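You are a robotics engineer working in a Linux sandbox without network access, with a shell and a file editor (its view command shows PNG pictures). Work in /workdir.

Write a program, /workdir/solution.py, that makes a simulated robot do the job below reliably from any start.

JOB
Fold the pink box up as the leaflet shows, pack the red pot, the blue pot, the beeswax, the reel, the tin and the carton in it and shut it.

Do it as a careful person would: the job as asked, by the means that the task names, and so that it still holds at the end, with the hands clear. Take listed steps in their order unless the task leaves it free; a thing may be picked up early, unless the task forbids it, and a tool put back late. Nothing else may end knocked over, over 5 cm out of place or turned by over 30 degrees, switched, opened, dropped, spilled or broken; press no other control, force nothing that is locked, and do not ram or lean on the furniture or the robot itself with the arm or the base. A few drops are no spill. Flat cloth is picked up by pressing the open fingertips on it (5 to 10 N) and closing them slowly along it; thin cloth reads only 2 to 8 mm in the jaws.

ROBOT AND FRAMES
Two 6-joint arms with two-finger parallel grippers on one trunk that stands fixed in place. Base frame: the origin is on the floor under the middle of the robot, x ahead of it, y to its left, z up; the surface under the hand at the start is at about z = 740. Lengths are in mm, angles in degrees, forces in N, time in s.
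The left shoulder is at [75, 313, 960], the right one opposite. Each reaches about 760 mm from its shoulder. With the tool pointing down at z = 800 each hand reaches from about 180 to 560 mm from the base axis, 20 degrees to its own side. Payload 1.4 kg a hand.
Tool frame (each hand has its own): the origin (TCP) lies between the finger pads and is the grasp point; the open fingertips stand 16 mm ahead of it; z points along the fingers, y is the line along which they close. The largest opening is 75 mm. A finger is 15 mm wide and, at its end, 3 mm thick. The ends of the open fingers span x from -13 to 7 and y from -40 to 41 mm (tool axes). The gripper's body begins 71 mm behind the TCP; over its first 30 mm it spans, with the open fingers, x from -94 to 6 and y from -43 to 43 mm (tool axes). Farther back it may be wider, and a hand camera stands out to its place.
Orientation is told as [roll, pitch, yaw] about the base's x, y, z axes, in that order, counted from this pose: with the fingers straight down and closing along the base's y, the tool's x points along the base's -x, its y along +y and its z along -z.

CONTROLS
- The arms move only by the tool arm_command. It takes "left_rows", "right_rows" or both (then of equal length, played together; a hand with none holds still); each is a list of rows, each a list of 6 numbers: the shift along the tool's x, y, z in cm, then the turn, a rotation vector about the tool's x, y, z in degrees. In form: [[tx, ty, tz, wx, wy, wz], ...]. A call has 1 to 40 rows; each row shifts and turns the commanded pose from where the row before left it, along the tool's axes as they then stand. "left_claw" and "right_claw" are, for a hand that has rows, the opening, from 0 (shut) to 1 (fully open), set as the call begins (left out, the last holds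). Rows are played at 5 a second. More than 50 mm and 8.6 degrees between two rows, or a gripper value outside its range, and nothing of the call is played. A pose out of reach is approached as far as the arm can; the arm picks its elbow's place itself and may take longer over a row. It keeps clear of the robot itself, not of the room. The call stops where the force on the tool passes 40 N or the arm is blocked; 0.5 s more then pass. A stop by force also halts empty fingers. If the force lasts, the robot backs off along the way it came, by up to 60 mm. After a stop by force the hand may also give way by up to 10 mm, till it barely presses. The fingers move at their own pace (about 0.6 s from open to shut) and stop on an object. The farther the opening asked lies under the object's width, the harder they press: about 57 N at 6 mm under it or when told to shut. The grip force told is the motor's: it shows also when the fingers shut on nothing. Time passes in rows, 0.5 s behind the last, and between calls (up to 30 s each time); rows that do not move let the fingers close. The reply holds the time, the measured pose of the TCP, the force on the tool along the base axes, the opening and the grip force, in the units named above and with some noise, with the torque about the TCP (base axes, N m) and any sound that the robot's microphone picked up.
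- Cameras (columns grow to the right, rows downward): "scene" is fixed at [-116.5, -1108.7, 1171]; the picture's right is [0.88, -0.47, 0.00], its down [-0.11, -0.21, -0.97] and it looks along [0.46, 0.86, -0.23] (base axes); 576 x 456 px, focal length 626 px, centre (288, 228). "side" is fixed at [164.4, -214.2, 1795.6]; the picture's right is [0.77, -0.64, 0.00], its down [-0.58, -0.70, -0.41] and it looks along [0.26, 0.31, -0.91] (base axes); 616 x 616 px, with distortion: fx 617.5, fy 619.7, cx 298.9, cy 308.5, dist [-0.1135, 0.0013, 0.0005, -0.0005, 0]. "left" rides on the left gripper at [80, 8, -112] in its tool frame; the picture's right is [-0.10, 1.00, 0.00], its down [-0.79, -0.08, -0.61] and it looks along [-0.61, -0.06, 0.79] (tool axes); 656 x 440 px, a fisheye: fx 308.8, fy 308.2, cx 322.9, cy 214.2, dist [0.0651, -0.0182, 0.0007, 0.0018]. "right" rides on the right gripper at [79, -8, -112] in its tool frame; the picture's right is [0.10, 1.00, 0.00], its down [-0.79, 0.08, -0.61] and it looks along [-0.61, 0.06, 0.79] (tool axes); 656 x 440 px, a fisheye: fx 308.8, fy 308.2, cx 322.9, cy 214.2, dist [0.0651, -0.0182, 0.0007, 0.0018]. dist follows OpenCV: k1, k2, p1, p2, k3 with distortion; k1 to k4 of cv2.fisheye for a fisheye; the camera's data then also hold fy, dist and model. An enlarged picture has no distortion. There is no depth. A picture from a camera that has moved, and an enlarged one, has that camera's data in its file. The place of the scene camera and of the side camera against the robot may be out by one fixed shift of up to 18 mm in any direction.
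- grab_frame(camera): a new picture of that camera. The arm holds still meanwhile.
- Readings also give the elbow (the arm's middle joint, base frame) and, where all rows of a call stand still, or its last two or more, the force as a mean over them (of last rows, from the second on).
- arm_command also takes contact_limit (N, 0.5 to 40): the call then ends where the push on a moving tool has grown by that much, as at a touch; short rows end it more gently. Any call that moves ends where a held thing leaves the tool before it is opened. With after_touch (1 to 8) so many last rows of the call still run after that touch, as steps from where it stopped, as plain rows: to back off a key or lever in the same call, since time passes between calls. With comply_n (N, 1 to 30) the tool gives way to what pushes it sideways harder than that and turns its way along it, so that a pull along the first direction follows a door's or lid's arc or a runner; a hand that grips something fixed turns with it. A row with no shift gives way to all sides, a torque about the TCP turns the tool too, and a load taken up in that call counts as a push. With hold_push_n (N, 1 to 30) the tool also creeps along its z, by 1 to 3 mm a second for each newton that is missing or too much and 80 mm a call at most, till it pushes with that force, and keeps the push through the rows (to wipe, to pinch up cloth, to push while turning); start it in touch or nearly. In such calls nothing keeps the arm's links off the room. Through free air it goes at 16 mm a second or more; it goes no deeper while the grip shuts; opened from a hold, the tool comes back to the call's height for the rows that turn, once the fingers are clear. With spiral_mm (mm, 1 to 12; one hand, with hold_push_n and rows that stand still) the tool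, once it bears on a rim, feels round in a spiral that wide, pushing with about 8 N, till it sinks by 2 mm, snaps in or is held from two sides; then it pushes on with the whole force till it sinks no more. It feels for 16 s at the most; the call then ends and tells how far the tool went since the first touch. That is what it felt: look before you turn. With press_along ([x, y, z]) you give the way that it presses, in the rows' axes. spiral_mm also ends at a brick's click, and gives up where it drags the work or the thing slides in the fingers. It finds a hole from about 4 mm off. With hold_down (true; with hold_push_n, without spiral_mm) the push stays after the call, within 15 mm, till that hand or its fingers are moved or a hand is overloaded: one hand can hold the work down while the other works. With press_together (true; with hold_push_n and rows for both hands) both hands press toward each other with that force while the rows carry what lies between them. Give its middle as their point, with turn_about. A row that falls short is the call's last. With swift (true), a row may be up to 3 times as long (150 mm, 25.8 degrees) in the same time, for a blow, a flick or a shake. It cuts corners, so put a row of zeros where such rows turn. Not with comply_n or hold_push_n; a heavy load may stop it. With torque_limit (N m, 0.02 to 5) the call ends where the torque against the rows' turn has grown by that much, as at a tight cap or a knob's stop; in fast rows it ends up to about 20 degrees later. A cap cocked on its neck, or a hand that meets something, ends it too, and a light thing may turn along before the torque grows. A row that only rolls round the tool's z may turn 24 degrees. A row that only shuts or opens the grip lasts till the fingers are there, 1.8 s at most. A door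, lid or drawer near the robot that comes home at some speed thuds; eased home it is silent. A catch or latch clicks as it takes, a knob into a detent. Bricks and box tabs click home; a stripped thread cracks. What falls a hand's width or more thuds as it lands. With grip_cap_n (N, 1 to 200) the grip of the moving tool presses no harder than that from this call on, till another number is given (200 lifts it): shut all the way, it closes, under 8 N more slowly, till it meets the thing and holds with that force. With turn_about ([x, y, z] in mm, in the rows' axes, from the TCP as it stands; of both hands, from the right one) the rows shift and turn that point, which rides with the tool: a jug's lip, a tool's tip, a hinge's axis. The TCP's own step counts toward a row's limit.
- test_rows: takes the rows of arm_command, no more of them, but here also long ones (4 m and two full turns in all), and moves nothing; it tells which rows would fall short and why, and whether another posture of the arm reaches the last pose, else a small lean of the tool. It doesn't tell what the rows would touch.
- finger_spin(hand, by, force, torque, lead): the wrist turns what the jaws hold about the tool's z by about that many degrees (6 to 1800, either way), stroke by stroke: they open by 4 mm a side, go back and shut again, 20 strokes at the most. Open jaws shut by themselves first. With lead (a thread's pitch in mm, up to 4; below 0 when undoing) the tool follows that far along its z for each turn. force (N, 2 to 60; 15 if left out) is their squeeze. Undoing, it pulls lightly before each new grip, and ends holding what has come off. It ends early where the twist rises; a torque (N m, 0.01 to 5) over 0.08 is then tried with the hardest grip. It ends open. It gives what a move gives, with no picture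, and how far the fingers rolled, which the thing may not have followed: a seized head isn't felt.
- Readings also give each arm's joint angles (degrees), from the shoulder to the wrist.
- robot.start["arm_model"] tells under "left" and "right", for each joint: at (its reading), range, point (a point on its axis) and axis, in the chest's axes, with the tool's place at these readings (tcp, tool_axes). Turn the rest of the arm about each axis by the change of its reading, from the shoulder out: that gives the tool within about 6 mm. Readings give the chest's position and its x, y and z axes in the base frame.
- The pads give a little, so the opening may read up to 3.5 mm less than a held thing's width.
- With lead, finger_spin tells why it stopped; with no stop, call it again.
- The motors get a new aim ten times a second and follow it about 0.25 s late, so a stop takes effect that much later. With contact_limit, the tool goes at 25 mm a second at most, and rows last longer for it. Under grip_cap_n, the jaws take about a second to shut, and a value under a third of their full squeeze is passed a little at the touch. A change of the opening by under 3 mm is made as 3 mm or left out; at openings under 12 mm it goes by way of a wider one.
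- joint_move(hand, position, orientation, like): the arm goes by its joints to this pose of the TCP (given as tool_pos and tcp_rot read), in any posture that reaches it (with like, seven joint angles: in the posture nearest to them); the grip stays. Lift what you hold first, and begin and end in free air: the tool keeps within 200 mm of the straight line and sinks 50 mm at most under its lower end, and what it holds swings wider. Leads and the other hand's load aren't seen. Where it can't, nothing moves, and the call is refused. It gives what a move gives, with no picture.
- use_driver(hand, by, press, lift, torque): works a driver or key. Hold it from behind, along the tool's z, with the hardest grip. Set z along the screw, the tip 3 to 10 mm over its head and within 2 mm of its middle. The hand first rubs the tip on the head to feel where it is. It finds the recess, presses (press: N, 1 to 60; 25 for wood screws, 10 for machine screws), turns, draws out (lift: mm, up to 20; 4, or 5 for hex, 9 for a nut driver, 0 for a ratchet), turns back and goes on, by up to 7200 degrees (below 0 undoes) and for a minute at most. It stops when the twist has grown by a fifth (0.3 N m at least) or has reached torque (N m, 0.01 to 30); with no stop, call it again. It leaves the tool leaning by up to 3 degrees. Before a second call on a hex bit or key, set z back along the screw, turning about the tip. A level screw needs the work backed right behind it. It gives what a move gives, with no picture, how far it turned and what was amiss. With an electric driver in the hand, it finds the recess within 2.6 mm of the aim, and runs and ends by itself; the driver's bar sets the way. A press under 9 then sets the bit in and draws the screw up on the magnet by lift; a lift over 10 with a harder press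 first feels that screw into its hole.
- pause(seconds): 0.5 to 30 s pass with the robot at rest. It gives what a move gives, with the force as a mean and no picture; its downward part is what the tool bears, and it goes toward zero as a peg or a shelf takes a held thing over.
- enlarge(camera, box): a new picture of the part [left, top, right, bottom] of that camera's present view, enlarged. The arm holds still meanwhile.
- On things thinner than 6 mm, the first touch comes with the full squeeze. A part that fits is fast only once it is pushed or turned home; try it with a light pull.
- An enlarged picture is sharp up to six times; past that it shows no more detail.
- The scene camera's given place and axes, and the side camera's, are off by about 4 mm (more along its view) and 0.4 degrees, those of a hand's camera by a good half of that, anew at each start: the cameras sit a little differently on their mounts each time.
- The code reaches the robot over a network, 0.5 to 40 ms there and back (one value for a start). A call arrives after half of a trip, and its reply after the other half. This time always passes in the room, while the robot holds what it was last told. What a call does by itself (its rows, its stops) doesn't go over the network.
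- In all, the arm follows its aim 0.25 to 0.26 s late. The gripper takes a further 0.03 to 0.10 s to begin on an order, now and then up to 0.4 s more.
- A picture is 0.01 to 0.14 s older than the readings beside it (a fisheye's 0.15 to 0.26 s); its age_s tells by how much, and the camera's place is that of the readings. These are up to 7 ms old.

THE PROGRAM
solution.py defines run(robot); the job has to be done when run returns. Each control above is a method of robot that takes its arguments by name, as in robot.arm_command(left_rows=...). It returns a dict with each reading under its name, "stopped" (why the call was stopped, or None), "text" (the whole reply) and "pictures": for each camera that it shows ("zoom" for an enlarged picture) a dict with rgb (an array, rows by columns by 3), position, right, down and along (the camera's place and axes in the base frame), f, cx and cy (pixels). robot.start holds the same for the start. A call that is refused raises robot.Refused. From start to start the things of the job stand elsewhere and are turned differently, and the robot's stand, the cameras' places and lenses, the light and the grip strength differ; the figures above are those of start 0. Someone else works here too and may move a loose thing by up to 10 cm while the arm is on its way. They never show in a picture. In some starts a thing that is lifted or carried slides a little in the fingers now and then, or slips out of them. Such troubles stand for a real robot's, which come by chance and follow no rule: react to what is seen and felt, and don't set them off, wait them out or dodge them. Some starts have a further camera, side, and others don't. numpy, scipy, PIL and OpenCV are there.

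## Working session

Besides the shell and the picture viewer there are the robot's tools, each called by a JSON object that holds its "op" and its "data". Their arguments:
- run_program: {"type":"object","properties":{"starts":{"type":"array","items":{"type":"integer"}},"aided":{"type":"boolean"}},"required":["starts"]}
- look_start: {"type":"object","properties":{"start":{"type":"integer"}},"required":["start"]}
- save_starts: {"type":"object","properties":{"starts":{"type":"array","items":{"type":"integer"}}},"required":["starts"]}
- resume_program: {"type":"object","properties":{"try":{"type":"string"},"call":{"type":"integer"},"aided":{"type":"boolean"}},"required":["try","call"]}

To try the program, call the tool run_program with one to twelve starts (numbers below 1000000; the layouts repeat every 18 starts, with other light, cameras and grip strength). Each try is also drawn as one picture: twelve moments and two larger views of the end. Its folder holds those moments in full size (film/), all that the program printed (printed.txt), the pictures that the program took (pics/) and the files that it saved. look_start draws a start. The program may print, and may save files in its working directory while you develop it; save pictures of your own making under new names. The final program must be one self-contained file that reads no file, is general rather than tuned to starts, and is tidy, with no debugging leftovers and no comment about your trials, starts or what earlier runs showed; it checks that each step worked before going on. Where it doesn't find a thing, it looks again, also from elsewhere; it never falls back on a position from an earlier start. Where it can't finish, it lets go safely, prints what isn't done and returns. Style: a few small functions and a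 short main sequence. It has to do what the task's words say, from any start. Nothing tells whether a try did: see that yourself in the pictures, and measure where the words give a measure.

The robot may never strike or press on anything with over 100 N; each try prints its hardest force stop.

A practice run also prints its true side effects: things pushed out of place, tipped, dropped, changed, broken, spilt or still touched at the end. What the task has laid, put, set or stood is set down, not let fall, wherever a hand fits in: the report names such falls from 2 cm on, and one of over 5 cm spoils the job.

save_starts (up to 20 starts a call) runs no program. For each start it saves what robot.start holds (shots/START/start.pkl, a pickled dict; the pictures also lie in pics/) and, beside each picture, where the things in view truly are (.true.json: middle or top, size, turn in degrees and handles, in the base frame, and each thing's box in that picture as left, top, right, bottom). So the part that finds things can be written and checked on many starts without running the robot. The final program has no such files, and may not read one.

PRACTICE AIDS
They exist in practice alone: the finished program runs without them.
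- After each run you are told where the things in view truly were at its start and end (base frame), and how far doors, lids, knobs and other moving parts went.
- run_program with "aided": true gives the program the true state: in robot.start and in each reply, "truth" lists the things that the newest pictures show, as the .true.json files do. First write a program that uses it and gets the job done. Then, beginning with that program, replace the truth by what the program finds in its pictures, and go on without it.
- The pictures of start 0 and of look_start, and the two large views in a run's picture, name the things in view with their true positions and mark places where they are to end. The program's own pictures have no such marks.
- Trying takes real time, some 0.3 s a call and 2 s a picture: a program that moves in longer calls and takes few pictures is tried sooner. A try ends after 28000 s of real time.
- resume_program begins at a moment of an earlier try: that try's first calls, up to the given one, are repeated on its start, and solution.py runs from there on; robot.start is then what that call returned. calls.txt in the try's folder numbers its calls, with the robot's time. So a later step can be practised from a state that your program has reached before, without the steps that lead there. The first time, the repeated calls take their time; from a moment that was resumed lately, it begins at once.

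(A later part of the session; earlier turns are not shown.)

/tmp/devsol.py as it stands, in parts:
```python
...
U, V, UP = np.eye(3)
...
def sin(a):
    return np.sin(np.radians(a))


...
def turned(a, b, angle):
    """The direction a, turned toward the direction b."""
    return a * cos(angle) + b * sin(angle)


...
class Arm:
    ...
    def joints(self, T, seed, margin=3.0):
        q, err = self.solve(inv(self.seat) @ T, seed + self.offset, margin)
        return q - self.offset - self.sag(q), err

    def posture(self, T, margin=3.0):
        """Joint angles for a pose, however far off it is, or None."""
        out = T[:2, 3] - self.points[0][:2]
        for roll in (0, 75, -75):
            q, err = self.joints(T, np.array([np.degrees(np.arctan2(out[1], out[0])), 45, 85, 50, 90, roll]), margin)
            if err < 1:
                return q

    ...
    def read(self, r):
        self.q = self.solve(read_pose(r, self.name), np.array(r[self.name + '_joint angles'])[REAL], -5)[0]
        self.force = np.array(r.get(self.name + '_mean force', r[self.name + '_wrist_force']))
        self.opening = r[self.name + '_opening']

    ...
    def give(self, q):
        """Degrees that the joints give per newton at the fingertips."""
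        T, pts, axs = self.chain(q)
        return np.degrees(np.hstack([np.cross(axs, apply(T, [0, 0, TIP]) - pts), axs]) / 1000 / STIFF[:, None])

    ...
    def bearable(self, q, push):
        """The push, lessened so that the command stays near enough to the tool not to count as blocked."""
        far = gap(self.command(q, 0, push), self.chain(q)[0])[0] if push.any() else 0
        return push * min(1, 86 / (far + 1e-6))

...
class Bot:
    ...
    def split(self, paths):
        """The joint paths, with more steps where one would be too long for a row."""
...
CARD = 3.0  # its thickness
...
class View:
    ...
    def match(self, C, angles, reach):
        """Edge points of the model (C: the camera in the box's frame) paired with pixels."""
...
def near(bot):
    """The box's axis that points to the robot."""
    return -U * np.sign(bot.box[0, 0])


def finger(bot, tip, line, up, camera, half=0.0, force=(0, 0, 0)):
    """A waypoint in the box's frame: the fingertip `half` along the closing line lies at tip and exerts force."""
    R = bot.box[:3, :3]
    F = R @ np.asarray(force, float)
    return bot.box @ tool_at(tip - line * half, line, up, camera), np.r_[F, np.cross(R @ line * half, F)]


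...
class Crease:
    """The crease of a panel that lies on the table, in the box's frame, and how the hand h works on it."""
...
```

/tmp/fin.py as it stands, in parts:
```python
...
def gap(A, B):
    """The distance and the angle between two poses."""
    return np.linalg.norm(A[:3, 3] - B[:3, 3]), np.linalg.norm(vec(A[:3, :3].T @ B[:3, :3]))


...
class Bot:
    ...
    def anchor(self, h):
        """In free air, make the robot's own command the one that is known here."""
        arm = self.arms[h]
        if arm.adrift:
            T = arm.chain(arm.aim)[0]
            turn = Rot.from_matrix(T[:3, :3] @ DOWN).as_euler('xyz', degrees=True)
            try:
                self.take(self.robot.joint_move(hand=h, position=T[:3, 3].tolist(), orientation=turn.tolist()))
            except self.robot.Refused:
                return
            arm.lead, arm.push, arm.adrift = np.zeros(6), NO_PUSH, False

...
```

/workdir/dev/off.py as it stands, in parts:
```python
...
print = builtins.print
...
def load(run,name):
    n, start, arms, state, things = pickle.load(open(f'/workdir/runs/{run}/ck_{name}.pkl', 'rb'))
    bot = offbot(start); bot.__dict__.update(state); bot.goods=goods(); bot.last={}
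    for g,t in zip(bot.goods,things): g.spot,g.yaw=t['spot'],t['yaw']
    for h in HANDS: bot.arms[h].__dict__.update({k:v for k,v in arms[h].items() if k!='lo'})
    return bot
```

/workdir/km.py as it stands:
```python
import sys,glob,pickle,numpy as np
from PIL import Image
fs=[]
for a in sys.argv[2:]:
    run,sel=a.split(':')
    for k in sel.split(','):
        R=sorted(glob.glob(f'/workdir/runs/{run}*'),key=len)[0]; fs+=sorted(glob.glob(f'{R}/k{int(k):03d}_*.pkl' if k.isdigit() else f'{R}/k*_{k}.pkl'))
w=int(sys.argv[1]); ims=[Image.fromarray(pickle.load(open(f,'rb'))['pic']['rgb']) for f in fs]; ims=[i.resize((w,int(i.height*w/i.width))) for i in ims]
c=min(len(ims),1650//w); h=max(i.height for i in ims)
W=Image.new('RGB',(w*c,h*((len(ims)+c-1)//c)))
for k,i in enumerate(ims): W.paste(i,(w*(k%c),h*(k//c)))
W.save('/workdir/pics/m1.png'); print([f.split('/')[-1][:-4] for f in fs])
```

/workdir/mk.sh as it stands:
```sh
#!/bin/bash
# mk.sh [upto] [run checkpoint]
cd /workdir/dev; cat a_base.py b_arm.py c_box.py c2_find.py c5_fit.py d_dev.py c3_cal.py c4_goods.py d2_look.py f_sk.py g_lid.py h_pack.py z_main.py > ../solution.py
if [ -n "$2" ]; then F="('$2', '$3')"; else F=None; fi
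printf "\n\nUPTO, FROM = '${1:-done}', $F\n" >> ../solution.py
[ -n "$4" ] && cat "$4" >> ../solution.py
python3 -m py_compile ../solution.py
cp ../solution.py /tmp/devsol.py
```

```bash
cd /workdir && sed -n '203,350p' runs/114_start124/log.txt | grep -v "^   [a-z]* [0-9a-z]*.* was " | cut -c1-190 | grep -n " r (\|CHECK\|stop" | tail -75
```

```text
26:closed r (-93,232,1) d(-6,-3,0) e(-4,9,2) F(4,1,-8) o44.8 g0 | [400, 30, 773, -178] 
27:pry r (-91,232,-2) d(-4,-3,-4) e(-7,10,2) F(4,1,-19) o41.4 g15 | [400, 30, 773, -178] 
28:rolled 15 r (-86,231,5) d(-1,-4,-3) e(-10,2,4) F(3,0,-16) o40.5 g10 | [400, 30, 773, -178] wing-=19.8
29:rolled 29 r (-69,232,1) d(13,-3,-12) e(-11,-23,4) F(3,1,-8) o0.0 g0 | [400, 30, 773, -178] wing-=4.6
31:landed r (-92,233,1) d(1,-2,0) e(-3,-3,2) F(1,1,-10) o57.6 g0 | [400, 30, 773, -178] 
32:closed r (-94,231,1) d(-7,-4,0) e(-7,13,3) F(4,1,-9) o46.4 g0 | [400, 30, 773, -178] 
33:pry r (-90,230,-2) d(-4,-5,-3) e(-8,7,3) F(3,0,-19) o40.7 g14 | [400, 30, 773, -178] wing-=6.8
34:rolled 15 r (-85,230,5) d(-2,-5,-3) e(-9,3,4) F(3,3,-17) o39.7 g9 | [400, 30, 773, -178] wing-=26.6
35:rolled 29 r (-84,230,10) d(-4,-5,-3) e(-12,4,6) F(4,0,-10) o36.3 g12 | [400, 30, 773, -178] wing-=34.5
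36:rolled 44 r (-79,231,11) d(-2,-4,-5) e(-11,1,6) F(2,0,-13) o35.5 g12 | [400, 30, 773, -178] wing-=48.3
38:landed r (-90,232,1) d(1,-3,0) e(-2,-1,3) F(1,2,-10) o58.9 g0 | [400, 30, 772, -178] wing-=15.3
39:closed r (-91,231,1) d(-6,-4,0) e(-5,12,3) F(6,1,-9) o47.7 g0 | [400, 30, 772, -178] 
40:pry r (-88,231,-2) d(-4,-4,-4) e(-6,7,2) F(2,1,-19) o43.5 g12 | [400, 30, 772, -178] 
41:rolled 15 r (-86,230,5) d(-4,-5,-4) e(-9,5,3) F(3,1,-16) o36.7 g11 | [400, 30, 772, -178] wing-=35.2
42:rolled 29 r (-83,229,9) d(-6,-6,-3) e(-15,6,2) F(5,0,-10) o35.1 g11 | [400, 30, 772, -178] wing-=50.2
43:rolled 44 r (-77,230,11) d(-4,-5,-4) e(-18,2,3) F(4,-1,-10) o33.2 g9 | [400, 30, 772, -178] wing-=65.6
45:at r (-67,235,9) d(2,0,-4) e(2,-6,-3) F(3,0,0) o75.0 g0 | [400, 30, 771, -178] wing-=32.8
46:  track (3,-0,0) r (-57,235,20) d(2,0,-4) e(1,-8,-2) F(7,1,2) o75.0 g0 | [400, 30, 771, -178] wing-=53.9
47:  track (3,-0,0) r (-47,235,26) d(-1,-0,-3) e(-1,1,-1) F(7,0,2) o75.0 g0 | [400, 30, 771, -178] wing-=69.5
48:  track (4,0,1) r (-32,234,30) d(1,-1,-2) e(-1,-2,-5) F(7,-0,1) o75.0 g1 | [400, 31, 771, -178] wing-=90.5
49:  track (5,0,1) r (-25,234,29) d(-1,-1,-1) e(-3,5,-7) F(5,-1,1) o75.0 g0 | [402, 32, 770, -179] wing-=93.7
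50:  track (5,0,1) r (-19,235,26) d(-1,0,-1) e(2,1,-7) F(5,0,-0) o75.0 g0 | [403, 34, 770, 179] lid=-0.1 wing-=99.6
51:  track (5,0,-0) r (-15,235,24) d(-2,0,1) e(1,8,-6) F(3,-0,-1) o75.0 g0 | [403, 34, 770, 179] wing-=106.2
52:f=12 r (-20,233,4) d(-15,-2,-8) e(-4,31,-4) F(6,1,-7) o75.0 g0 | [403, 34, 770, 179] wing-=96.6
54:at r (-55,237,23) d(3,2,-2) e(3,-12,-5) F(4,1,2) o75.0 g0 | [404, 34, 769, 178] wing-=61.2
55:  track (2,0,0) r (-41,237,27) d(6,2,-3) e(5,-13,-4) F(1,0,-0) o75.0 g0 | [404, 34, 769, 178] wing-=79.6
56:  track (4,-0,-0) r (-31,236,28) d(2,1,-4) e(8,-9,-4) F(3,0,1) o75.0 g0 | [404, 34, 769, 178] wing-=93.5
57:  track (3,-0,-2) r (-27,236,26) d(-3,1,-5) e(7,3,-4) F(7,-0,1) o75.0 g0 | [404, 34, 769, 178] wing-=101.1
58:  track (4,-1,-2) r (-22,236,24) d(-5,1,-3) e(3,11,-6) F(5,-2,-1) o75.0 g0 | [404, 35, 769, 178] wing-=111.8
59:  track (5,-1,-2) r (-17,235,22) d(-5,0,-2) e(3,10,-7) F(8,-1,-1) o75.0 g0 | [404, 35, 769, 178] wing-=125.6
60:f=16 r (4,237,3) d(9,2,-7) e(8,-17,-3) F(3,1,-18) o75.0 g0 | [404, 35, 769, 178] wing-=172.0
62:landed r (96,234,1) d(2,-2,1) e(-0,-6,-3) F(2,-0,-8) o56.8 g0 | [404, 35, 769, 178] wing-=97.4
63:closed r (94,235,1) d(6,-0,-0) e(7,-11,-5) F(-3,0,-12) o44.6 g0 | [404, 35, 769, 178] 
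64:pry r (93,234,-0) d(6,-1,-2) e(5,-13,-2) F(-2,2,-20) o41.6 g12 | [404, 35, 769, 178] 
65:rolled 15 r (90,234,6) d(5,-1,-2) e(6,-11,-0) F(-3,1,-21) o40.9 g9 | [404, 35, 769, 178] wing+=20.1
66:rolled 29 r (76,234,4) d(-6,-1,-9) e(1,12,7) F(-0,1,-18) o12.0 g0 | [404, 35, 769, 178] wing+=4.4
68:landed r (97,233,1) d(3,-2,1) e(1,-6,-4) F(1,1,-7) o57.8 g0 | [404, 35, 769, 178] 
69:closed r (94,235,0) d(7,-0,-0) e(7,-12,-2) F(-3,1,-10) o45.8 g0 | [404, 35, 769, 178] 
70:pry r (93,234,-1) d(6,-1,-2) e(7,-16,-1) F(-2,1,-19) o40.7 g13 | [404, 35, 769, 178] wing+=6.7
71:rolled 15 r (90,234,6) d(6,-1,-2) e(5,-12,3) F(-2,0,-20) o39.7 g8 | [404, 35, 769, 178] wing+=28.4
72:rolled 29 r (76,234,3) d(-5,-1,-9) e(2,5,6) F(-1,1,-15) o8.7 g0 | [404, 35, 769, 178] wing+=9.9
74:landed r (94,234,1) d(2,-1,1) e(1,-6,-3) F(2,1,-9) o58.5 g0 | [404, 35, 769, 178] 
75:closed r (93,236,1) d(6,1,0) e(10,-16,-2) F(-4,1,-12) o46.5 g0 | [404, 35, 769, 178] 
76:pry r (92,236,-0) d(6,1,-2) e(8,-16,-2) F(-2,1,-20) o42.6 g11 | [404, 35, 769, 178] 
77:rolled 15 r (91,235,6) d(8,0,-2) e(7,-20,1) F(-1,1,-20) o37.0 g6 | [404, 35, 769, 178] wing+=29.0
78:rolled 29 r (87,236,10) d(8,1,-2) e(13,-19,3) F(-3,0,-19) o36.5 g12 | [404, 35, 769, 178] wing+=44.7
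79:rolled 44 r (82,236,14) d(6,1,-3) e(14,-18,4) F(-4,-1,-19) o35.7 g8 | [404, 35, 769, 178] wing+=62.0
81:at r (70,232,16) d(-1,-3,2) e(1,1,1) F(-3,0,-0) o75.0 g0 | [404, 35, 769, 178] wing+=29.1
82:  track (-1,-0,0) r (69,233,17) d(0,-2,-0) e(-1,-3,2) F(-1,0,1) o75.0 g0 | [404, 35, 769, 178] wing+=30.9
83:  track (-3,0,-1) r (61,234,23) d(1,-1,-1) e(6,-4,3) F(-5,-1,-0) o75.0 g0 | [404, 34, 769, 179] wing+=45.9
84:  track (-4,0,-2) r (52,237,27) d(5,2,-3) e(10,-11,1) F(-6,-2,-0) o75.0 g0 | [403, 33, 769, 180] wing+=56.8
85:  track (-5,-0,-2) r (44,238,30) d(10,3,-3) e(8,-20,-1) F(-9,-1,-3) o75.0 g0 | [402, 33, 769, 180] wing+=68.6
86:  track (-6,-0,-4) r (25,236,30) d(-0,1,-1) e(3,-4,2) F(-10,-3,-3) o75.0 g0 | [402, 33, 769, 180] wing+=98.7
87:  track (-6,-0,-5) r (15,235,27) d(-2,0,-1) e(2,-0,-1) F(-7,-1,-3) o75.0 g0 | [402, 33, 769, 180] wing+=119.0
88:  track (-6,-1,-7) r (6,235,20) d(-7,-0,-3) e(2,9,0) F(-6,-1,-4) o75.0 g0 | [402, 33, 769, 180] wing+=143.7
89:f=12 r (3,234,6) d(-3,-1,-6) e(2,3,3) F(-2,-1,-10) o75.0 g0 | [402, 33, 769, 180] wing+=172.0
91:landed r (14,302,1) d(-0,-2,0) e(-1,-3,-1) F(0,1,-8) o56.8 g0 | [403, 33, 769, 180] wing+=93.1
92:closed r (14,300,0) d(0,1,-0) e(1,-2,0) F(-0,-2,-6) o44.8 g0 | [403, 33, 769, 180] 
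93:pry r (15,299,-1) d(1,1,-3) e(3,-3,-3) F(1,-2,-17) o40.5 g13 | [403, 33, 769, 180] 
94:rolled 13 r (15,297,4) d(1,2,-3) e(3,-9,-5) F(1,-2,-19) o39.7 g10 | [403, 33, 769, 180] flap=18.6
95:rolled 25 r (15,295,8) d(0,2,-3) e(7,-6,-5) F(1,-2,-19) o36.9 g10 | [403, 33, 769, 180] flap=31.1
96:rolled 38 r (14,293,11) d(0,3,-3) e(-28,-5,-6) F(-0,-3,-21) o36.3 g14 | [403, 33, 769, 180] flap=40.4
98:at r (12,284,6) d(-2,-0,0) e(-28,-4,3) F(-1,0,-1) o74.7 g0 | [403, 33, 769, 180] flap=12.9
99:  track (0,-2,0) r (13,278,18) d(-1,-1,2) e(-33,-4,0) F(0,-2,2) o74.9 g1 | [403, 33, 769, 180] flap=25.1
100:  track (-1,-2,-4) r (13,276,20) d(-1,6,-4) e(-18,-3,1) F(1,-4,3) o75.0 g1 | [403, 33, 768, 180] flap=31.1
101:  track (-0,-3,-3) r (13,267,28) d(-1,10,-1) e(-8,-3,-1) F(-0,-5,1) o75.0 g2 | [403, 33, 768, 180] flap=49.4
102:  track (0,-4,-2) r (14,247,34) d(-0,3,2) e(-20,-8,3) F(-1,-3,0) o75.0 g1 | [403, 33, 769, 180] flap=83.5
103:  track (-0,-4,-6) r (15,237,29) d(1,1,-2) e(-24,-9,4) F(-2,-4,-2) o75.0 g1 | [403, 33, 769, 180] flap=102.6
105:CHECKPOINT flap 646 t=1239
106:flap held r (-2,294,15) d(-2,1,-0) e(-26,-7,1) F(0,-1,-2) o2.1 g52 | [403, 33, 769, 180] flap=48.7
107:let go r (-2,294,15) d(-2,1,0) e(-26,-7,1) F(-1,-2,-2) o2.1 g53 | [403, 34, 769, 180] 
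108:lifted r (-3,248,145) d(-3,8,2) e(-24,-6,1) F(-2,-2,1) o2.1 g53 | [402, 29, 742, -180] back=36.3 lid=2.7
109:freed r (-2,248,201) d(-3,9,2) e(-24,-5,1) F(-0,-1,2) o26.0 g0 | [402, 29, 741, -180] back=33.0
112:CHECKPOINT edges 661 t=1272
131:CHECKPOINT packed 751 t=1440
```

```bash
cd /workdir && ls runs/114_start124 | grep -v "^k[0-9]" ; grep -n "" runs/114_start124/calls.txt | sed -n '622,640p' | cut -c1-260; grep -c "stop:" runs/114_*/log.txt; grep "stop:" runs/114_*/log.txt | cut -c1-200 | head -20
```

```text
calls.txt
ck_bears.pkl
ck_cleared.pkl
ck_done.pkl
ck_edges.pkl
ck_fears.pkl
ck_flap.pkl
ck_found.pkl
ck_gathered.pkl
ck_laid.pkl
ck_open.pkl
ck_packed.pkl
ck_raised.pkl
ck_sides.pkl
ck_tray.pkl
film
film.png
log.txt
pics
printed.txt
solution.py
622:622 1197.9 s arm_command
623:623 1201.6 s arm_command
624:624 1202.6 s arm_command
625:625 1204.7 s arm_command
626:626 1210.8 s arm_command
627:627 1212.8 s arm_command
628:628 1214.5 s arm_command
629:629 1216.8 s arm_command
630:630 1219.8 s arm_command
631:631 1220.7 s arm_command
632:632 1222.9 s arm_command
633:633 1224.2 s arm_command
634:634 1225.2 s pause
635:635 1225.2 s grab_frame
636:636 1226.4 s arm_command
637:637 1228.3 s arm_command
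638:638 1229.2 s arm_command
639:639 1230.3 s arm_command
640:640 1231.3 s arm_command
runs/114_start115/log.txt:1
runs/114_start116/log.txt:2
runs/114_start117/log.txt:0
runs/114_start118/log.txt:2
runs/114_start119/log.txt:1
runs/114_start120/log.txt:2
runs/114_start121/log.txt:4
runs/114_start122/log.txt:2
runs/114_start123/log.txt:3
runs/114_start124/log.txt:2
runs/114_start125/log.txt:1
runs/114_start126/log.txt:3
runs/114_start115/log.txt:   stop: stopped in row 3 (right hand): the held thing left the tool; the comma []
runs/114_start116/log.txt:   stop: stopped in row 6 (right hand): the held thing left the tool; the comma []
runs/114_start116/log.txt:   stop: stopped in row 6 (left hand): the held thing left the tool; the comman []
runs/114_start118/log.txt:   stop: stopped in row 4 (right hand): the held thing left the tool; the comma []
runs/114_start118/log.txt:   stop: stopped in row 7 (left hand): the held thing left the tool; the comman []
runs/114_start119/log.txt:   stop: stopped in row 6 (left hand): the held thing left the tool; the comman []
runs/114_start120/log.txt:   stop: stopped in row 6 (right hand): the held thing left the tool; the comma []
runs/114_start120/log.txt:   stop: stopped in row 6 (left hand): the held thing left the tool; the comman []
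runs/114_start121/log.txt:   stop: stopped in row 7 (right hand): the held thing left the tool; the comma []
runs/114_start121/log.txt:   stop: stopped in row 4 (right hand): the held thing left the tool; the comma []
runs/114_start121/log.txt:   stop: stopped in row 1 (right hand): the held thing left the tool; the comma []
runs/114_start121/log.txt:   stop: stopped in row 7 (left hand): the held thing left the tool; the comman []
runs/114_start122/log.txt:   stop: stopped in row 4 (right hand): the held thing left the tool; the comma []
runs/114_start122/log.txt:   stop: stopped in row 5 (left hand): the held thing left the tool; the comman []
runs/114_start123/log.txt:   stop: stopped in row 6 (right hand): the held thing left the tool; the comma []
runs/114_start123/log.txt:   stop: stopped in row 2 (right hand): the held thing left the tool; the comma []
runs/114_start123/log.txt:   stop: stopped in row 6 (left hand): the held thing left the tool; the comman []
runs/114_start124/log.txt:   stop: stopped in row 7 (left hand): the held thing left the tool; the comman []
runs/114_start124/log.txt:   stop: stopped in row 4 (left hand): the held thing left the tool; the comman []
runs/114_start125/log.txt:   stop: stopped in row 2 (right hand): the held thing left the tool; the comma []
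```

```bash
cd /workdir && cat > /tmp/a1.py <<'E'
exec(open('/workdir/dev/off.py').read())
bot=load('114_start124','flap')
bot.angles['flap']=0
h=bot.back; arm=bot.arms[h]
print(arm.lo,arm.hi)
c = Crease('flap', h, (14 * near(bot)[0], 283), V, 39.6, near(bot), 38)
inside=7
def at(w, roll, f=20, lift=0, share=0):
    line, tilt = turned(c.out, UP, roll), np.interp(roll, (20, 48), c.tilts)
    foot = c.point - inside * c.out + (CARD + lift + 4 * sin(tilt)) * UP
    return finger(bot, foot + share * w * line, line, turned(turned(UP, -c.out, roll), c.camera, tilt), c.camera, (share - 0.5) * w, -f * UP)
q=arm.posture(at(56,8,0,70)[0])
for r in (0,13,25,30,34,38):
    T,p=at(37,r); q,e=arm.joints(T,q); p2=arm.bearable(q,p)
    print(r,q,round(e,2),q+arm.give(q)@p2)
E
python3 /tmp/a1.py; grep -n "out of reach" -r runs/114_start124/log.txt | head
```

```text
[-148.  -88.   16.  -88.    2. -118.] [173. 118. 175.  88. 178. 118.]
0 [  7.96  36.7  109.72  31.23  92.08   6.9 ] 0.0 [  7.96  41.82 112.26  28.05  93.85   6.96]
13 [ 14.36  38.66 106.23  35.95 104.68  13.64] 0.04 [ 14.36  43.79 108.66  31.57 102.73  14.8 ]
25 [ 19.84  42.92 100.96  42.62 115.57  20.57] 0.04 [ 19.84  47.99 103.08  36.06 110.5   22.7 ]
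30 [ 21.93  45.37  98.15  46.13 119.8   23.75] 0.0 [ 21.93  50.41 100.11  38.41 113.6   26.26]
34 [ 23.51  47.59  95.63  49.28 123.04  26.47] 0.0 [ 23.51  52.6   97.45  40.56 116.03  29.27]
38 [ 25.    50.06  92.86  52.77 126.13  29.35] 0.0 [ 25.    55.04  94.52  42.97 118.42  32.43]
```

```bash
cd /workdir && cat > /tmp/a2.py <<'E'
import re,glob,numpy as np,collections
S=collections.defaultdict(list)
for f in sorted(glob.glob('/workdir/runs/*/log.txt')):
    run=f.split('/')[-2]
    if int(run[:3])<88: continue
    for l in open(f):
        m=re.match(r'(at|took|freed|off|front rest|open|down)\b.*? [lr] \(.*?\) d\((.*?)\) e\((.*?)\)',l)
        if m:
            d=np.linalg.norm(eval(m[2])); e=np.linalg.norm(eval(m[3]))/10
            S[m[1]].append((d,e,run))
for k,v in S.items():
    a=np.array([x[:2] for x in v]); print(k,len(a),np.percentile(a[:,0],[50,90,99]).round(1),np.percentile(a[:,1],[50,90,99]).round(1), sorted({x[2] for x in v if x[1]>2.2}))
E
python3 /tmp/a2.py
```

```text
freed 62 [1.7 3.3 7.1] [0.3 0.5 1.4] ['114_start124']
took 732 [2.2 4.1 5.7] [0.4 0.7 0.9] ['089_start33']
down 732 [2.2 4.2 8. ] [0.4 0.7 1. ] ['089_start33', '090_start49']
off 54 [2.4 3.6 6.1] [0.4 0.7 1.9] ['114_start124']
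at 503 [3.3 6.9 8.3] [0.5 1.1 1.7] ['091_start61', '114_start124']
front rest 68 [2.4 3.7 5. ] [0.4 0.6 0.7] []
open 67 [ 5.9  8.6 10.1] [0.7 1.1 1.4] []
```

```bash
cd /workdir && python3 - <<'E'
p='dev/b_arm.py'; s=open(p).read()
old='''        """In free air, make the robot's own command the one that is known here."""
        arm = self.arms[h]
        if arm.adrift:
'''
new='''        """In free air, make the robot's own command the one that is known here, if the two have come apart."""
        arm = self.arms[h]
        far, askew = gap(arm.now, arm.goal)
        if far > 5 or askew > 1.2: print(f'   anchor {h} {far:.1f} {askew:.1f} {arm.adrift}')  # dev
        if arm.adrift or far > 6 or askew > 1.4:
'''
assert old in s
open(p,'w').write(s.replace(old,new))
E
./mk.sh done 114_start124 flap && python3 mkfinal.py /tmp/fin.py
```

```text
undefined: set() lines 1814
```

{"op": "resume_program", "data": {"try": "114_start124", "call": 751, "aided": true}}

```text
start 124: the program ran to its end; ended at 1607 s after 81 calls; force stops 0; side effects: none; picture: runs/115_start124/film.png
truly, at the start (base frame, mm): pink box middle [462.0, -127.0, 741.0], turned -166.0 degrees; red pot middle [476.0, 275.0, 751.0], turned -64.0 degrees; pink box inside top [462.0, -129.0, 743.0], turned -166.0 degrees; blue pot middle [627.0, -89.0, 751.0], turned -79.0 degrees; beeswax middle [689.0, -218.0, 749.0], turned 65.0 degrees; reel middle [616.0, 245.0, 750.0], turned 15.0 degrees; tin middle [667.0, 145.0, 749.0], turned -60.0 degrees; carton middle [596.0, 100.0, 750.0], turned 91.0 degrees; pink box right front ear middle [338.0, -48.0, 741.0], turned to -0.0 degrees (shut 90.0, open 0.0); pink box right side middle [364.0, -152.0, 741.0], turned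 to 0.0 degrees (shut 90.0, open 0.0); pink box front wall middle [436.0, -25.0, 741.0], turned to -0.0 degrees (shut 90.0, open 0.0); pink box wall top middle [429.0, 2.0, 741.0], turned to 0.0 degrees (shut 90.0, open 0.0); pink box inner wall middle [423.0, 28.0, 741.0], turned to 0.0 degrees (shut 90.0, open 0.0); pink box right back ear middle [390.0, -254.0, 741.0], turned to 0.0 degrees (shut 90.0, open 0.0); pink box back wall middle [488.0, -230.0, 741.0], turned to -0.0 degrees (shut 90.0, open 0.0); pink box left front ear middle [533.0, 1.0, 741.0], turned to -0.0 degrees (shut 90.0, open 0.0)
truly, at the end (base frame, mm): pink box middle [403.0, 21.0, 741.0], turned 180.0 degrees; red pot middle [371.0, -30.0, 754.0], turned -150.0 degrees; pink box inside top [403.0, 19.0, 743.0], turned 180.0 degrees; blue pot middle [432.0, -31.0, 754.0], turned -114.0 degrees; beeswax middle [438.0, 13.0, 752.0], turned 35.0 degrees; reel middle [381.0, 10.0, 753.0], turned -69.0 degrees; tin middle [369.0, 51.0, 752.0], turned -135.0 degrees; carton middle [427.0, 51.0, 753.0], turned 1.0 degrees; pink box lid flap middle [401.0, -268.0, 793.0], turned to 51.1 degrees (shut 90.0, open 0.0); pink box right lid wing middle [331.0, -183.0, 781.0], turned to 93.0 degrees (shut 90.0, open 0.0); teal peg bar middle [436.0, -528.0, 753.0], turned -87.0 degrees; pink box lid middle [402.0, -184.0, 762.0], turned to 2.0 degrees (shut 90.0, open 0.0); pink peg bar middle [486.0, -532.0, 753.0], turned 88.0 degrees; pink box left lid wing middle [472.0, -184.0, 781.0], turned to 97.1 degrees (shut 90.0, open 0.0); pink peg bar middle [536.0, -528.0, 753.0], turned -89.0 degrees; pink box wall top middle [404.0, 99.0, 790.0], turned to 88.2 degrees (shut 90.0, open 0.0)
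truly, parts that move: pink box right front ear turns from 90 (shut) to 0 (open) degrees: -0 at the start, -78.2 to 172.1 on the way, 89.6 at the end; pink box right side turns from 90 (shut) to 0 (open) degrees: 0 at the start, 0 to 161 on the way, 89.8 at the end; pink box front wall turns from 90 (shut) to 0 (open) degrees: -0 at the start, -0.2 to 90.6 on the way, 89.4 at the end; pink box wall top turns from 90 (shut) to 0 (open) degrees: 0 at the start, -0.8 to 97.4 on the way, 88.2 at the end; pink box inner wall turns from 90 (shut) to 0 (open) degrees: 0 at the start, 0 to 111 on the way, 91 at the end; pink box right back ear turns from 90 (shut) to 0 (open) degrees: 0 at the start, -78.2 to 172.1 on the way, 91.3 at the end; pink box back wall turns from 90 (shut) to 0 (open) degrees: -0 at the start, -0.4 to 36.3 on the way, 8.2 at the end; pink box left front ear turns from 90 (shut) to 0 (open) degrees: -0 at the start, -38.7 to 172.1 on the way, 89.6 at the end
```

```bash
cd /workdir && ./mk.sh done 114_start124 packed
```

```text
(no output)
```

{"op": "resume_program", "data": {"try": "114_start124", "call": 751, "aided": true}}

```text
start 124: the program ran to its end; ended at 1527 s after 61 calls; force stops 0; side effects: none; picture: runs/116_start124/film.png
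truly, at the start (base frame, mm): pink box middle [462.0, -127.0, 741.0], turned -166.0 degrees; red pot middle [476.0, 275.0, 751.0], turned -64.0 degrees; pink box inside top [462.0, -129.0, 743.0], turned -166.0 degrees; blue pot middle [627.0, -89.0, 751.0], turned -79.0 degrees; beeswax middle [689.0, -218.0, 749.0], turned 65.0 degrees; reel middle [616.0, 245.0, 750.0], turned 15.0 degrees; tin middle [667.0, 145.0, 749.0], turned -60.0 degrees; carton middle [596.0, 100.0, 750.0], turned 91.0 degrees; pink box right front ear middle [338.0, -48.0, 741.0], turned to -0.0 degrees (shut 90.0, open 0.0); pink box right side middle [364.0, -152.0, 741.0], turned to 0.0 degrees (shut 90.0, open 0.0); pink box front wall middle [436.0, -25.0, 741.0], turned to -0.0 degrees (shut 90.0, open 0.0); pink box wall top middle [429.0, 2.0, 741.0], turned to 0.0 degrees (shut 90.0, open 0.0); pink box inner wall middle [423.0, 28.0, 741.0], turned to 0.0 degrees (shut 90.0, open 0.0); pink box right back ear middle [390.0, -254.0, 741.0], turned to 0.0 degrees (shut 90.0, open 0.0); pink box back wall middle [488.0, -230.0, 741.0], turned to -0.0 degrees (shut 90.0, open 0.0); pink box left front ear middle [533.0, 1.0, 741.0], turned to -0.0 degrees (shut 90.0, open 0.0)
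truly, at the end (base frame, mm): pink box middle [407.0, 32.0, 741.0], turned 179.0 degrees; red pot middle [374.0, -21.0, 754.0], turned -150.0 degrees; pink box inside top [407.0, 30.0, 743.0], turned 179.0 degrees; blue pot middle [436.0, -22.0, 754.0], turned -114.0 degrees; beeswax middle [442.0, 23.0, 752.0], turned 35.0 degrees; reel middle [385.0, 20.0, 753.0], turned -69.0 degrees; pink box lid middle [407.0, 25.0, 786.0], turned to 94.8 degrees (shut 90.0, open 0.0); pink box right lid wing middle [336.0, 28.0, 768.0], turned to 92.7 degrees (shut 90.0, open 0.0); pink box right side middle [331.0, 33.0, 766.0], turned to 89.9 degrees (shut 90.0, open 0.0); pink box wall top middle [408.0, 110.0, 790.0], turned to 86.9 degrees (shut 90.0, open 0.0); pink box right back ear middle [357.0, -46.0, 766.0], turned to 89.4 degrees (shut 90.0, open 0.0); pink box back wall middle [406.0, -51.0, 766.0], turned to 87.5 degrees (shut 90.0, open 0.0); pink box inner wall middle [408.0, 107.0, 766.0], turned to 92.3 degrees (shut 90.0, open 0.0); pink box lid flap middle [408.0, 102.0, 764.0], turned to 84.8 degrees (shut 90.0, open 0.0); pink box front wall middle [408.0, 114.0, 766.0], turned to 89.4 degrees (shut 90.0, open 0.0); pink box left lid wing middle [477.0, 26.0, 768.0], turned to 96.5 degrees (shut 90.0, open 0.0)
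truly, parts that move: pink box right front ear turns from 90 (shut) to 0 (open) degrees: -0 at the start, -0 to -0 on the way, -0 at the end; pink box right side turns from 90 (shut) to 0 (open) degrees: 0 at the start, 0 to 89.9 on the way, 89.9 at the end; pink box front wall turns from 90 (shut) to 0 (open) degrees: -0 at the start, -0 to 89.8 on the way, 89.4 at the end; pink box wall top turns from 90 (shut) to 0 (open) degrees: 0 at the start, 0 to 88.3 on the way, 86.9 at the end; pink box inner wall turns from 90 (shut) to 0 (open) degrees: 0 at the start, 0 to 92.4 on the way, 92.3 at the end; pink box right back ear turns from 90 (shut) to 0 (open) degrees: 0 at the start, 0 to 91.4 on the way, 89.4 at the end; pink box back wall turns from 90 (shut) to 0 (open) degrees: -0 at the start, -0 to 90.6 on the way, 87.5 at the end; pink box left front ear turns from 90 (shut) to 0 (open) degrees: -0 at the start, -0 to -0 on the way, -0 at the end
```

```bash
cd /workdir && cut -c1-200 runs/116_start124/log.txt
```

```text
gripped l (2,-78,23) d(2,0,-4) e(-4,-3,1) F(0,-1,-8) o8.7 g52 | [403, 26, 741, 179] 
   anchor right 10.1 2.3 False
upright l (2,-78,23) d(2,0,-4) e(-3,-3,0) F(-0,-1,-9) o8.7 g53 r (1,56,115) d(1,-1,-2) e(4,-3,0) F(-4,-5,0) o0.0 g40 | [403, 26, 741, 179] back=90.6 lid=20.7
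clamp l (3,-87,26) d(3,-2,-4) e(-6,-8,3) F(-1,2,-0) o0.0 g40 r (3,77,73) d(3,-4,-0) e(-8,-3,8) F(0,-0,-2) o74.9 g0 | [404, 31, 741, 180] bear-=90.1 lid=24.0
clamp l (3,-87,25) d(3,-2,-5) e(-6,-9,3) F(-0,1,-2) o0.0 g40 r (3,72,67) d(3,-1,-1) e(-9,-8,5) F(-1,-1,-3) o74.9 g1 | [404, 31, 741, 180] lid=29.0
clamp l (3,-87,25) d(3,-1,-5) e(-6,-9,3) F(-1,3,-1) o0.0 g42 r (3,63,63) d(3,2,-3) e(-5,-3,1) F(1,-3,1) o74.7 g0 | [403, 31, 741, 180] lid=45.0
clamp l (4,-85,25) d(3,0,-5) e(-5,-8,1) F(-0,3,-1) o0.0 g41 r (3,48,66) d(2,-5,3) e(-16,-1,7) F(-1,-3,-0) o74.7 g0 | [404, 30, 741, 180] lid=55.1
clamp l (4,-85,25) d(3,0,-5) e(-5,-8,1) F(1,3,-1) o0.0 g41 r (2,46,63) d(2,-5,3) e(-17,-1,6) F(-3,-4,-3) o74.9 g0 | [404, 30, 741, 180] lid=60.6
  steer 2 r (2,46,59) d(2,-0,-2) e(2,-7,0) F(-2,-2,-1) o74.9 g0 l (4,-92,27) d(4,-1,-3) e(-1,-9,-1) F(-0,-0,0) o0.0 g41 | [404, 30, 741, 180] lid=65.1
  steer 2 r (-0,45,59) d(-0,-1,-2) e(2,0,-0) F(2,1,-1) o74.9 g1 l (-1,-106,99) d(-1,-0,2) e(-4,5,6) F(0,-0,-1) o0.0 g41 | [404, 31, 741, 180] 
  steer 2 r (0,45,58) d(0,-1,-2) e(-1,2,-1) F(0,-0,1) o74.9 g0 l (1,-92,93) d(1,2,-1) e(4,-2,-1) F(-2,2,1) o0.0 g41 | [404, 31, 741, 180] flap=52.5
  steer 2 r (2,46,60) d(2,-0,-0) e(3,-4,0) F(1,-1,1) o74.9 g0 l (1,-84,90) d(0,2,-1) e(1,-0,-1) F(4,-2,1) o0.0 g41 | [404, 31, 741, 180] flap=67.2
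  steer 2 r (2,46,61) d(1,-1,0) e(1,-4,0) F(-1,-2,1) o74.9 g1 l (-0,-75,92) d(-0,2,5) e(8,6,-4) F(-0,1,-1) o0.0 g41 | [404, 31, 741, 180] flap=77.8
  steer 2 r (1,48,60) d(1,2,-0) e(2,-1,0) F(-2,-3,1) o75.0 g1 l (-1,-70,80) d(-1,-0,-1) e(2,0,5) F(2,1,-1) o0.0 g41 | [405, 31, 741, -180] back=85.4 flap=89.3 lid=75.0
  steer 2 r (-2,46,59) d(-2,3,1) e(8,3,-3) F(-2,-5,-1) o75.0 g1 l (2,-70,69) d(1,-1,-5) e(-0,2,1) F(-2,3,-2) o0.0 g41 | [407, 28, 741, -180] flap=93.6 lid=77.2
  steer 2 r (-0,41,57) d(-0,-0,1) e(-1,1,-5) F(-2,-5,-0) o75.0 g1 l (4,-70,64) d(4,-1,-2) e(-2,-12,0) F(-1,2,-1) o0.0 g40 | [406, 30, 741, 180] back=88.0 flap=106.5 lid=75.1
  steer 2 r (-1,39,56) d(-1,-4,2) e(-7,-0,-1) F(-2,-4,-1) o74.9 g0 l (2,-71,58) d(2,0,-0) e(-2,-2,-4) F(-0,2,-2) o0.0 g41 | [408, 32, 741, 179] back=90.5 flap=109.5
  steer 2 r (-1,43,54) d(-1,-2,2) e(-1,2,2) F(1,-3,-2) o74.9 g0 l (-0,-72,55) d(-0,1,0) e(0,1,-3) F(0,1,-1) o0.0 g41 | [408, 32, 741, 179] flap=97.3 lid=80.0
  steer 2 r (0,45,50) d(0,2,-0) e(3,-0,-5) F(-2,-1,-2) o74.9 g1 l (-2,-82,63) d(-2,0,2) e(3,6,-0) F(1,-1,0) o0.0 g41 | [408, 32, 741, 179] back=86.8 flap=90.9 lid=86.2
left l (-0,-150,115) d(-1,-0,-0) e(-0,0,-1) F(-0,-1,1) o0.0 g40 r (0,41,50) d(0,2,-0) e(4,-0,-5) F(-2,-2,-3) o74.9 g0 | [408, 32, 741, 179] 
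   juts 1 0.04786183475577843
push 7 r (2,44,42) d(2,-3,-3) e(-16,-11,-3) F(-3,-4,-6) o74.7 g0 | [407, 32, 741, 179] lid=94.8
push 11 r (2,41,41) d(2,-6,-4) e(-19,-13,-2) F(-1,-4,-9) o74.7 g0 | [407, 32, 741, 179] back=90.5 lid=92.0
off r (5,190,131) d(2,-1,0) e(-1,-4,2) F(2,1,0) o74.7 g0 | [407, 32, 741, 179] back=87.5 flap=84.8 lid=94.8
   look 2 t=1527 wrong=0.093 (393,30,179) (407,32,741,179,0) lid=78.4/95
CHECKPOINT done 812 t=1527
```

```bash
cd /workdir && awk '/CHECKPOINT edges/,/CHECKPOINT packed/' runs/114_start123/log.txt | cut -c1-200; echo; awk '/CHECKPOINT laid/,/CHECKPOINT sides/' runs/114_start124/log.txt | grep look | cut -c1-200
```

```text
CHECKPOINT edges 645 t=1288
   red pot 0.88 [ 384.11 -173.08] 0 was [ 383.61 -172.08] (array([ 385.7, -172.2,  751. ]), 137.0, 0)
took red pot right -158 25 r (-19,-140,4) d(1,1,-1) e(-1,-0,-1) F(2,0,-1) o36.5 g23 | [408, -28, 741, 3] top=88.9
down True r (34,54,9) d(2,-1,1) e(-1,-0,-1) F(3,3,-1) o36.5 g23 | [408, -28, 741, 3] 
   look 84 t=1316 wrong=0.016 (400,-31,2) (408,-28,741,3,0) back=35.4/32 lid=1.8/3
   red pot 0.90 [433.01  20.4 ] 0 was [431.51  21.9 ] (array([430.7,  20.8, 754. ]), -152.0, 0)
   blue pot 0.84 [ 311.04 -196.03] 0 was [ 312.04 -196.53] (array([ 311.7, -193.2,  751. ]), -72.0, 0)
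took blue pot right -128 25 r (-92,-159,3) d(2,1,-1) e(0,-2,-2) F(0,0,-1) o36.6 g24 | [408, -28, 741, 3] 
down True r (-30,54,8) d(0,0,0) e(0,0,-5) F(3,3,-2) o36.6 g24 | [408, -28, 741, 3] 
   look 86 t=1341 wrong=0.020 (400,-31,2) (408,-28,741,3,0) back=35.3/32 lid=2.3/3
   blue pot 0.84 [369.86  18.39] 0 was [368.36  19.89] (array([367.7,  19.8, 754. ]), -33.0, 0)
   beeswax 0.83 [ 454.25 -175.15] 0 was [ 453.75 -172.65] (array([ 456.7, -173.2,  749. ]), 164.0, 0)
took beeswax right -162 25 r (50,-144,4) d(-0,1,-1) e(-3,0,2) F(3,0,-1) o33.4 g23 | [408, -28, 741, 3] 
down True r (-32,13,7) d(-0,-0,-0) e(-2,1,-2) F(2,1,-1) o33.4 g24 | [408, -28, 741, 3] 
   look 88 t=1370 wrong=0.019 (400,-31,2) (408,-28,741,3,0) back=35.9/32 lid=1.4/3
   beeswax 0.90 [370.76 -21.6 ] 0 was [367.76 -21.6 ] (array([367.7, -19.2, 752. ]), -121.0, 0)
   reel 0.80 [ 519.82 -135.61] 0 was [ 516.32 -136.11] (array([ 517.7, -135.2,  750. ]), -148.0, 0)
took reel right -175 25 r (117,-106,4) d(-1,3,-1) e(-0,0,3) F(3,1,-1) o45.0 g24 | [408, -28, 741, 3] 
down True r (25,12,7) d(1,0,-0) e(0,-1,-2) F(2,1,-1) o45.0 g24 | [408, -28, 741, 3] 
   look 90 t=1399 wrong=0.023 (398,-28,2) (407,-27,741,3,0) back=36.4/32 lid=-0.4/3
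   reel 0.82 [425.09 -20.66] 0 was [425.09 -20.66] (array([423.7, -21.2, 753. ]), -62.0, 0)
   tin 1.01 [ 601.  -109.5] 0 was [ 597.5 -110. ] (array([ 599.7, -109.1,  749. ]), 29.0, 0)
took tin right -161 25 r (201,-88,5) d(-1,2,0) e(-3,0,-3) F(2,0,-1) o33.8 g24 | [407, -27, 741, 3] 
down True r (37,-31,8) d(0,-2,-0) e(-1,1,-3) F(2,2,-1) o33.8 g25 | [407, -27, 741, 3] 
   look 92 t=1428 wrong=0.022 (399,-29,2) (407,-27,741,3,0) back=35.2/32 lid=1.3/3
   tin 1.11 [437.07 -60.29] 0 was [437.07 -60.29] (array([435.7, -61.2, 752. ]), 102.0, 0)
   carton 0.11 [514.03 -63.56] 78 was [516.53 -62.56] (array([517.7, -61.2, 750. ]), 81.0, 0)
   carton -0.00 [386.53  39.94] 0 was [516.53 -62.56] (array([517.7, -61.2, 750. ]), 81.0, 0)
   carton -0.00 [428.53  66.94] 0 was [516.53 -62.56] (array([517.7, -61.2, 750. ]), 81.0, 0)
   carton 0.49 [515. -60.] 78 was [516.53 -62.56] (array([517.7, -61.2, 750. ]), 81.0, 0)
   carton 0.43 [515. -65.] 90 was [516.53 -62.56] (array([517.7, -61.2, 750. ]), 81.0, 0)
   carton 0.47 [517.5 -57.5] 78 was [516.53 -62.56] (array([517.7, -61.2, 750. ]), 81.0, 0)
   carton 0.47 [517.5 -57.5] 84 was [516.53 -62.56] (array([517.7, -61.2, 750. ]), 81.0, 0)
   carton 0.40 [512.5 -65. ] 78 was [516.53 -62.56] (array([517.7, -61.2, 750. ]), 81.0, 0)
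   carton 0.41 [515. -60.] 90 was [516.53 -62.56] (array([517.7, -61.2, 750. ]), 81.0, 0)
   carton 0.41 [515.  -62.5] 90 was [516.53 -62.56] (array([517.7, -61.2, 750. ]), 81.0, 0)
   look 104 t=1467 wrong=0.027 (398,-29,3) (407,-27,741,3,0) back=36.0/32 lid=0.2/3
   carton 0.10 [514. -64.] 78 was [515. -60.] (array([517.7, -61.2, 750. ]), 81.0, 0)
   carton -0.00 [385.   42.5] 0 was [515. -60.] (array([517.7, -61.2, 750. ]), 81.0, 0)
   carton -0.00 [440.5  69.5] 0 was [515. -60.] (array([517.7, -61.2, 750. ]), 81.0, 0)
   carton 0.47 [515. -60.] 78 was [515. -60.] (array([517.7, -61.2, 750. ]), 81.0, 0)
   carton 0.44 [515. -65.] 90 was [515. -60.] (array([517.7, -61.2, 750. ]), 81.0, 0)
   carton 0.47 [517.5 -60. ] 78 was [515. -60.] (array([517.7, -61.2, 750. ]), 81.0, 0)
   carton 0.47 [517.5 -57.5] 84 was [515. -60.] (array([517.7, -61.2, 750. ]), 81.0, 0)
   carton 0.40 [515. -65.] 90 was [515. -60.] (array([517.7, -61.2, 750. ]), 81.0, 0)
   carton 0.40 [515. -60.] 90 was [515. -60.] (array([517.7, -61.2, 750. ]), 81.0, 0)
   carton 0.42 [515.  -62.5] 90 was [515. -60.] (array([517.7, -61.2, 750. ]), 81.0, 0)
   look 116 t=1510 wrong=0.025 (398,-28,3) (407,-27,741,3,0) back=34.8/32 lid=1.8/3
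   carton 0.39 [518.5 -61.5] 84 was [515. -65.] (array([517.7, -61.2, 750. ]), 81.0, 0)
took carton right 174 25 r (123,-35,5) d(2,4,1) e(2,-6,3) F(2,1,-1) o48.6 g23 | [407, -27, 741, 3] 
down True r (-23,-27,8) d(1,-1,-0) e(-4,3,-4) F(3,4,-5) o48.6 g23 | [407, -27, 741, 3] 
   look 118 t=1544 wrong=0.043 (398,-29,3) (407,-27,741,3,0) back=35.0/32 lid=1.4/3
   carton 0.57 [375.6 -60.2] 6 was [375.6 -58.7] (array([375.7, -60.2, 753. ]), -179.0, 0)
CHECKPOINT packed 801 t=1544

   look 42 t=228 wrong=0.014 (390,38,179) (403,35,741,179,0) side+=-0.1/0 side-=-0.4/0 fear+=-0.1/0 fear-=0.0/0
   look 43 t=250 wrong=0.013 (390,38,179) (403,35,741,179,0) side+=0.1/0 side-=2.9/3 fear+=-0.2/0 fear-=-0.1/0
   look 44 t=274 wrong=0.013 (390,37,179) (403,36,741,179,0) side+=-0.0/0 side-=20.2/19 fear+=-0.3/0 fear-=-0.8/0
   look 45 t=297 wrong=0.015 (386,38,-179) (399,37,741,-179,0) side+=0.0/0 side-=81.6/82 fear+=-0.4/0 fear-=-10.6/-11
   look 46 t=315 wrong=0.014 (386,38,-178) (398,36,741,-179,0) side+=-0.1/0 side-=82.1/82 fear+=-0.3/0 fear-=-10.4/-11
   look 47 t=334 wrong=0.015 (385,38,-178) (398,36,741,-179,0) side+=-0.1/0 side-=86.8/87 fear+=-0.1/0 fear-=-16.4/-17
   look 48 t=352 wrong=0.015 (385,38,-178) (398,36,741,-179,0) side+=0.0/0 side-=88.2/88 fear+=-0.4/0 fear-=-18.6/-19
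   look 49 t=380 wrong=0.015 (384,39,-178) (397,37,741,-178,0) side+=5.0/5 side-=88.3/88 fear+=-0.4/0 fear-=-18.5/-19
   look 50 t=404 wrong=0.014 (384,39,-178) (397,37,741,-178,0) side+=24.6/25 side-=88.2/88 fear+=-0.3/0 fear-=-18.6/-19
   look 51 t=427 wrong=0.019 (384,39,-178) (397,37,741,-178,0) side+=85.3/85 side-=88.3/88 fear+=-21.5/-21 fear-=-18.5/-19
   look 52 t=446 wrong=0.018 (384,39,-178) (397,37,741,-178,0) side+=93.2/93 side-=88.2/88 fear+=-40.9/-40 fear-=-18.8/-19
```

```bash
cd /workdir && ls runs/114_start123/k09[2-6]* runs/114_start123/k117* runs/114_start123/k118*; python3 km.py 540 114_start123:93,114_start123:94,114_start123:95,114_start123:117,114_start123:118,114_start123:97
```

```text
runs/114_start123/k092_look.pkl
runs/114_start123/k093_item.pkl
runs/114_start123/k094_item.pkl
runs/114_start123/k095_item.pkl
runs/114_start123/k096_survey.pkl
runs/114_start123/k117_item.pkl
runs/114_start123/k118_look.pklTraceback (most recent call last):
  File "/workdir/km.py", line 5, in <module>
    run,sel=a.split(':')
    ^^^^^^^
ValueError: too many values to unpack (expected 2)
```

View /workdir/pics/m1.png

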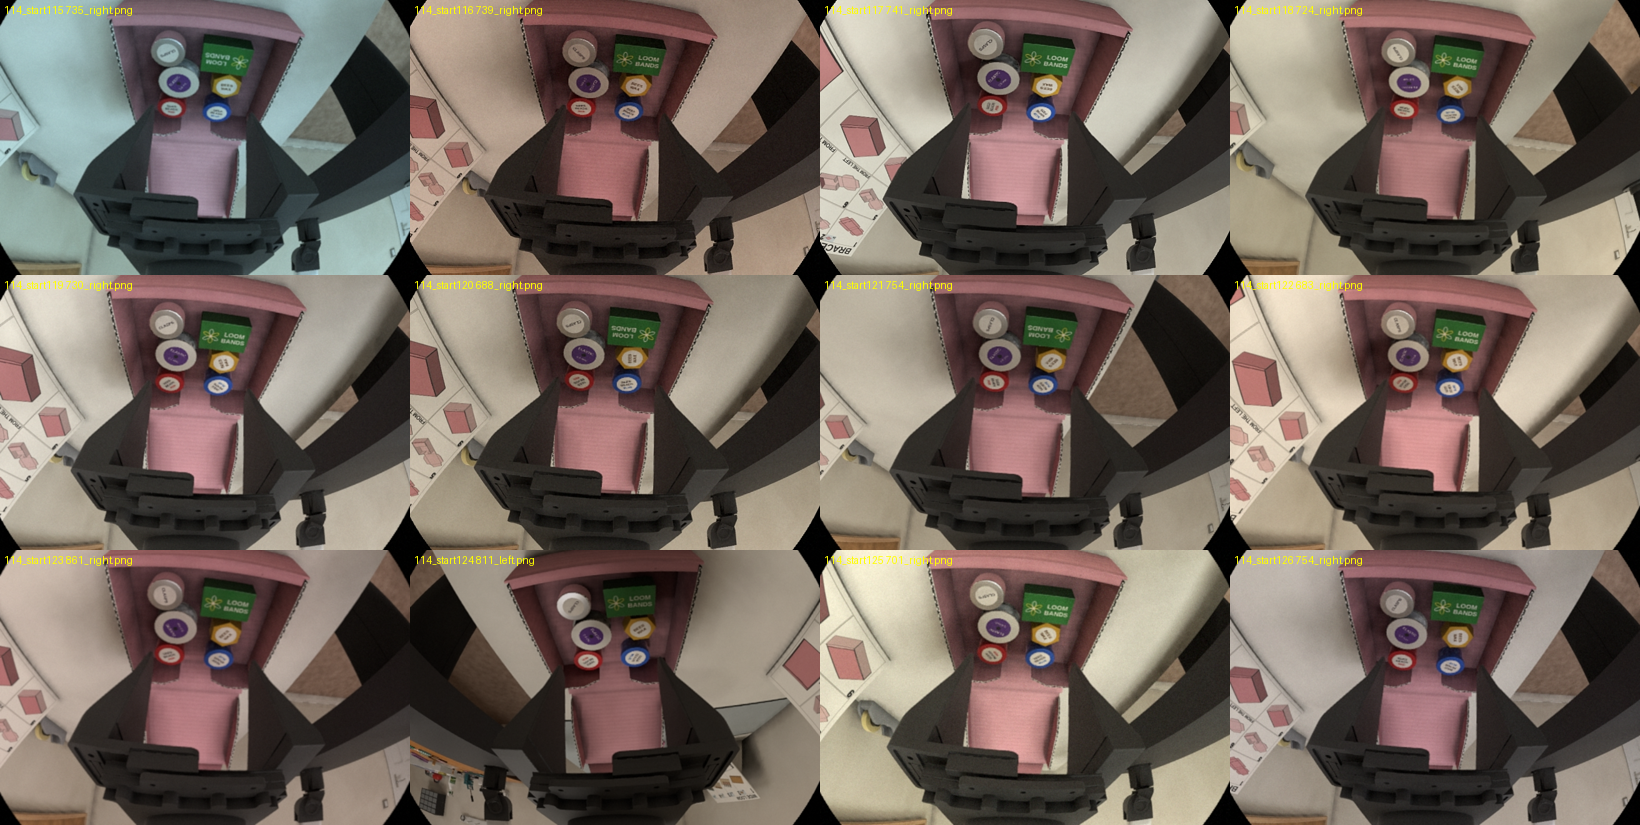

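```bash
cd /workdir && python3 km.py 500 114_start123:93,94,95,117,118,97
```

```text
['k093_item', 'k094_item', 'k095_item', 'k117_item', 'k118_look', 'k097_survey']
```

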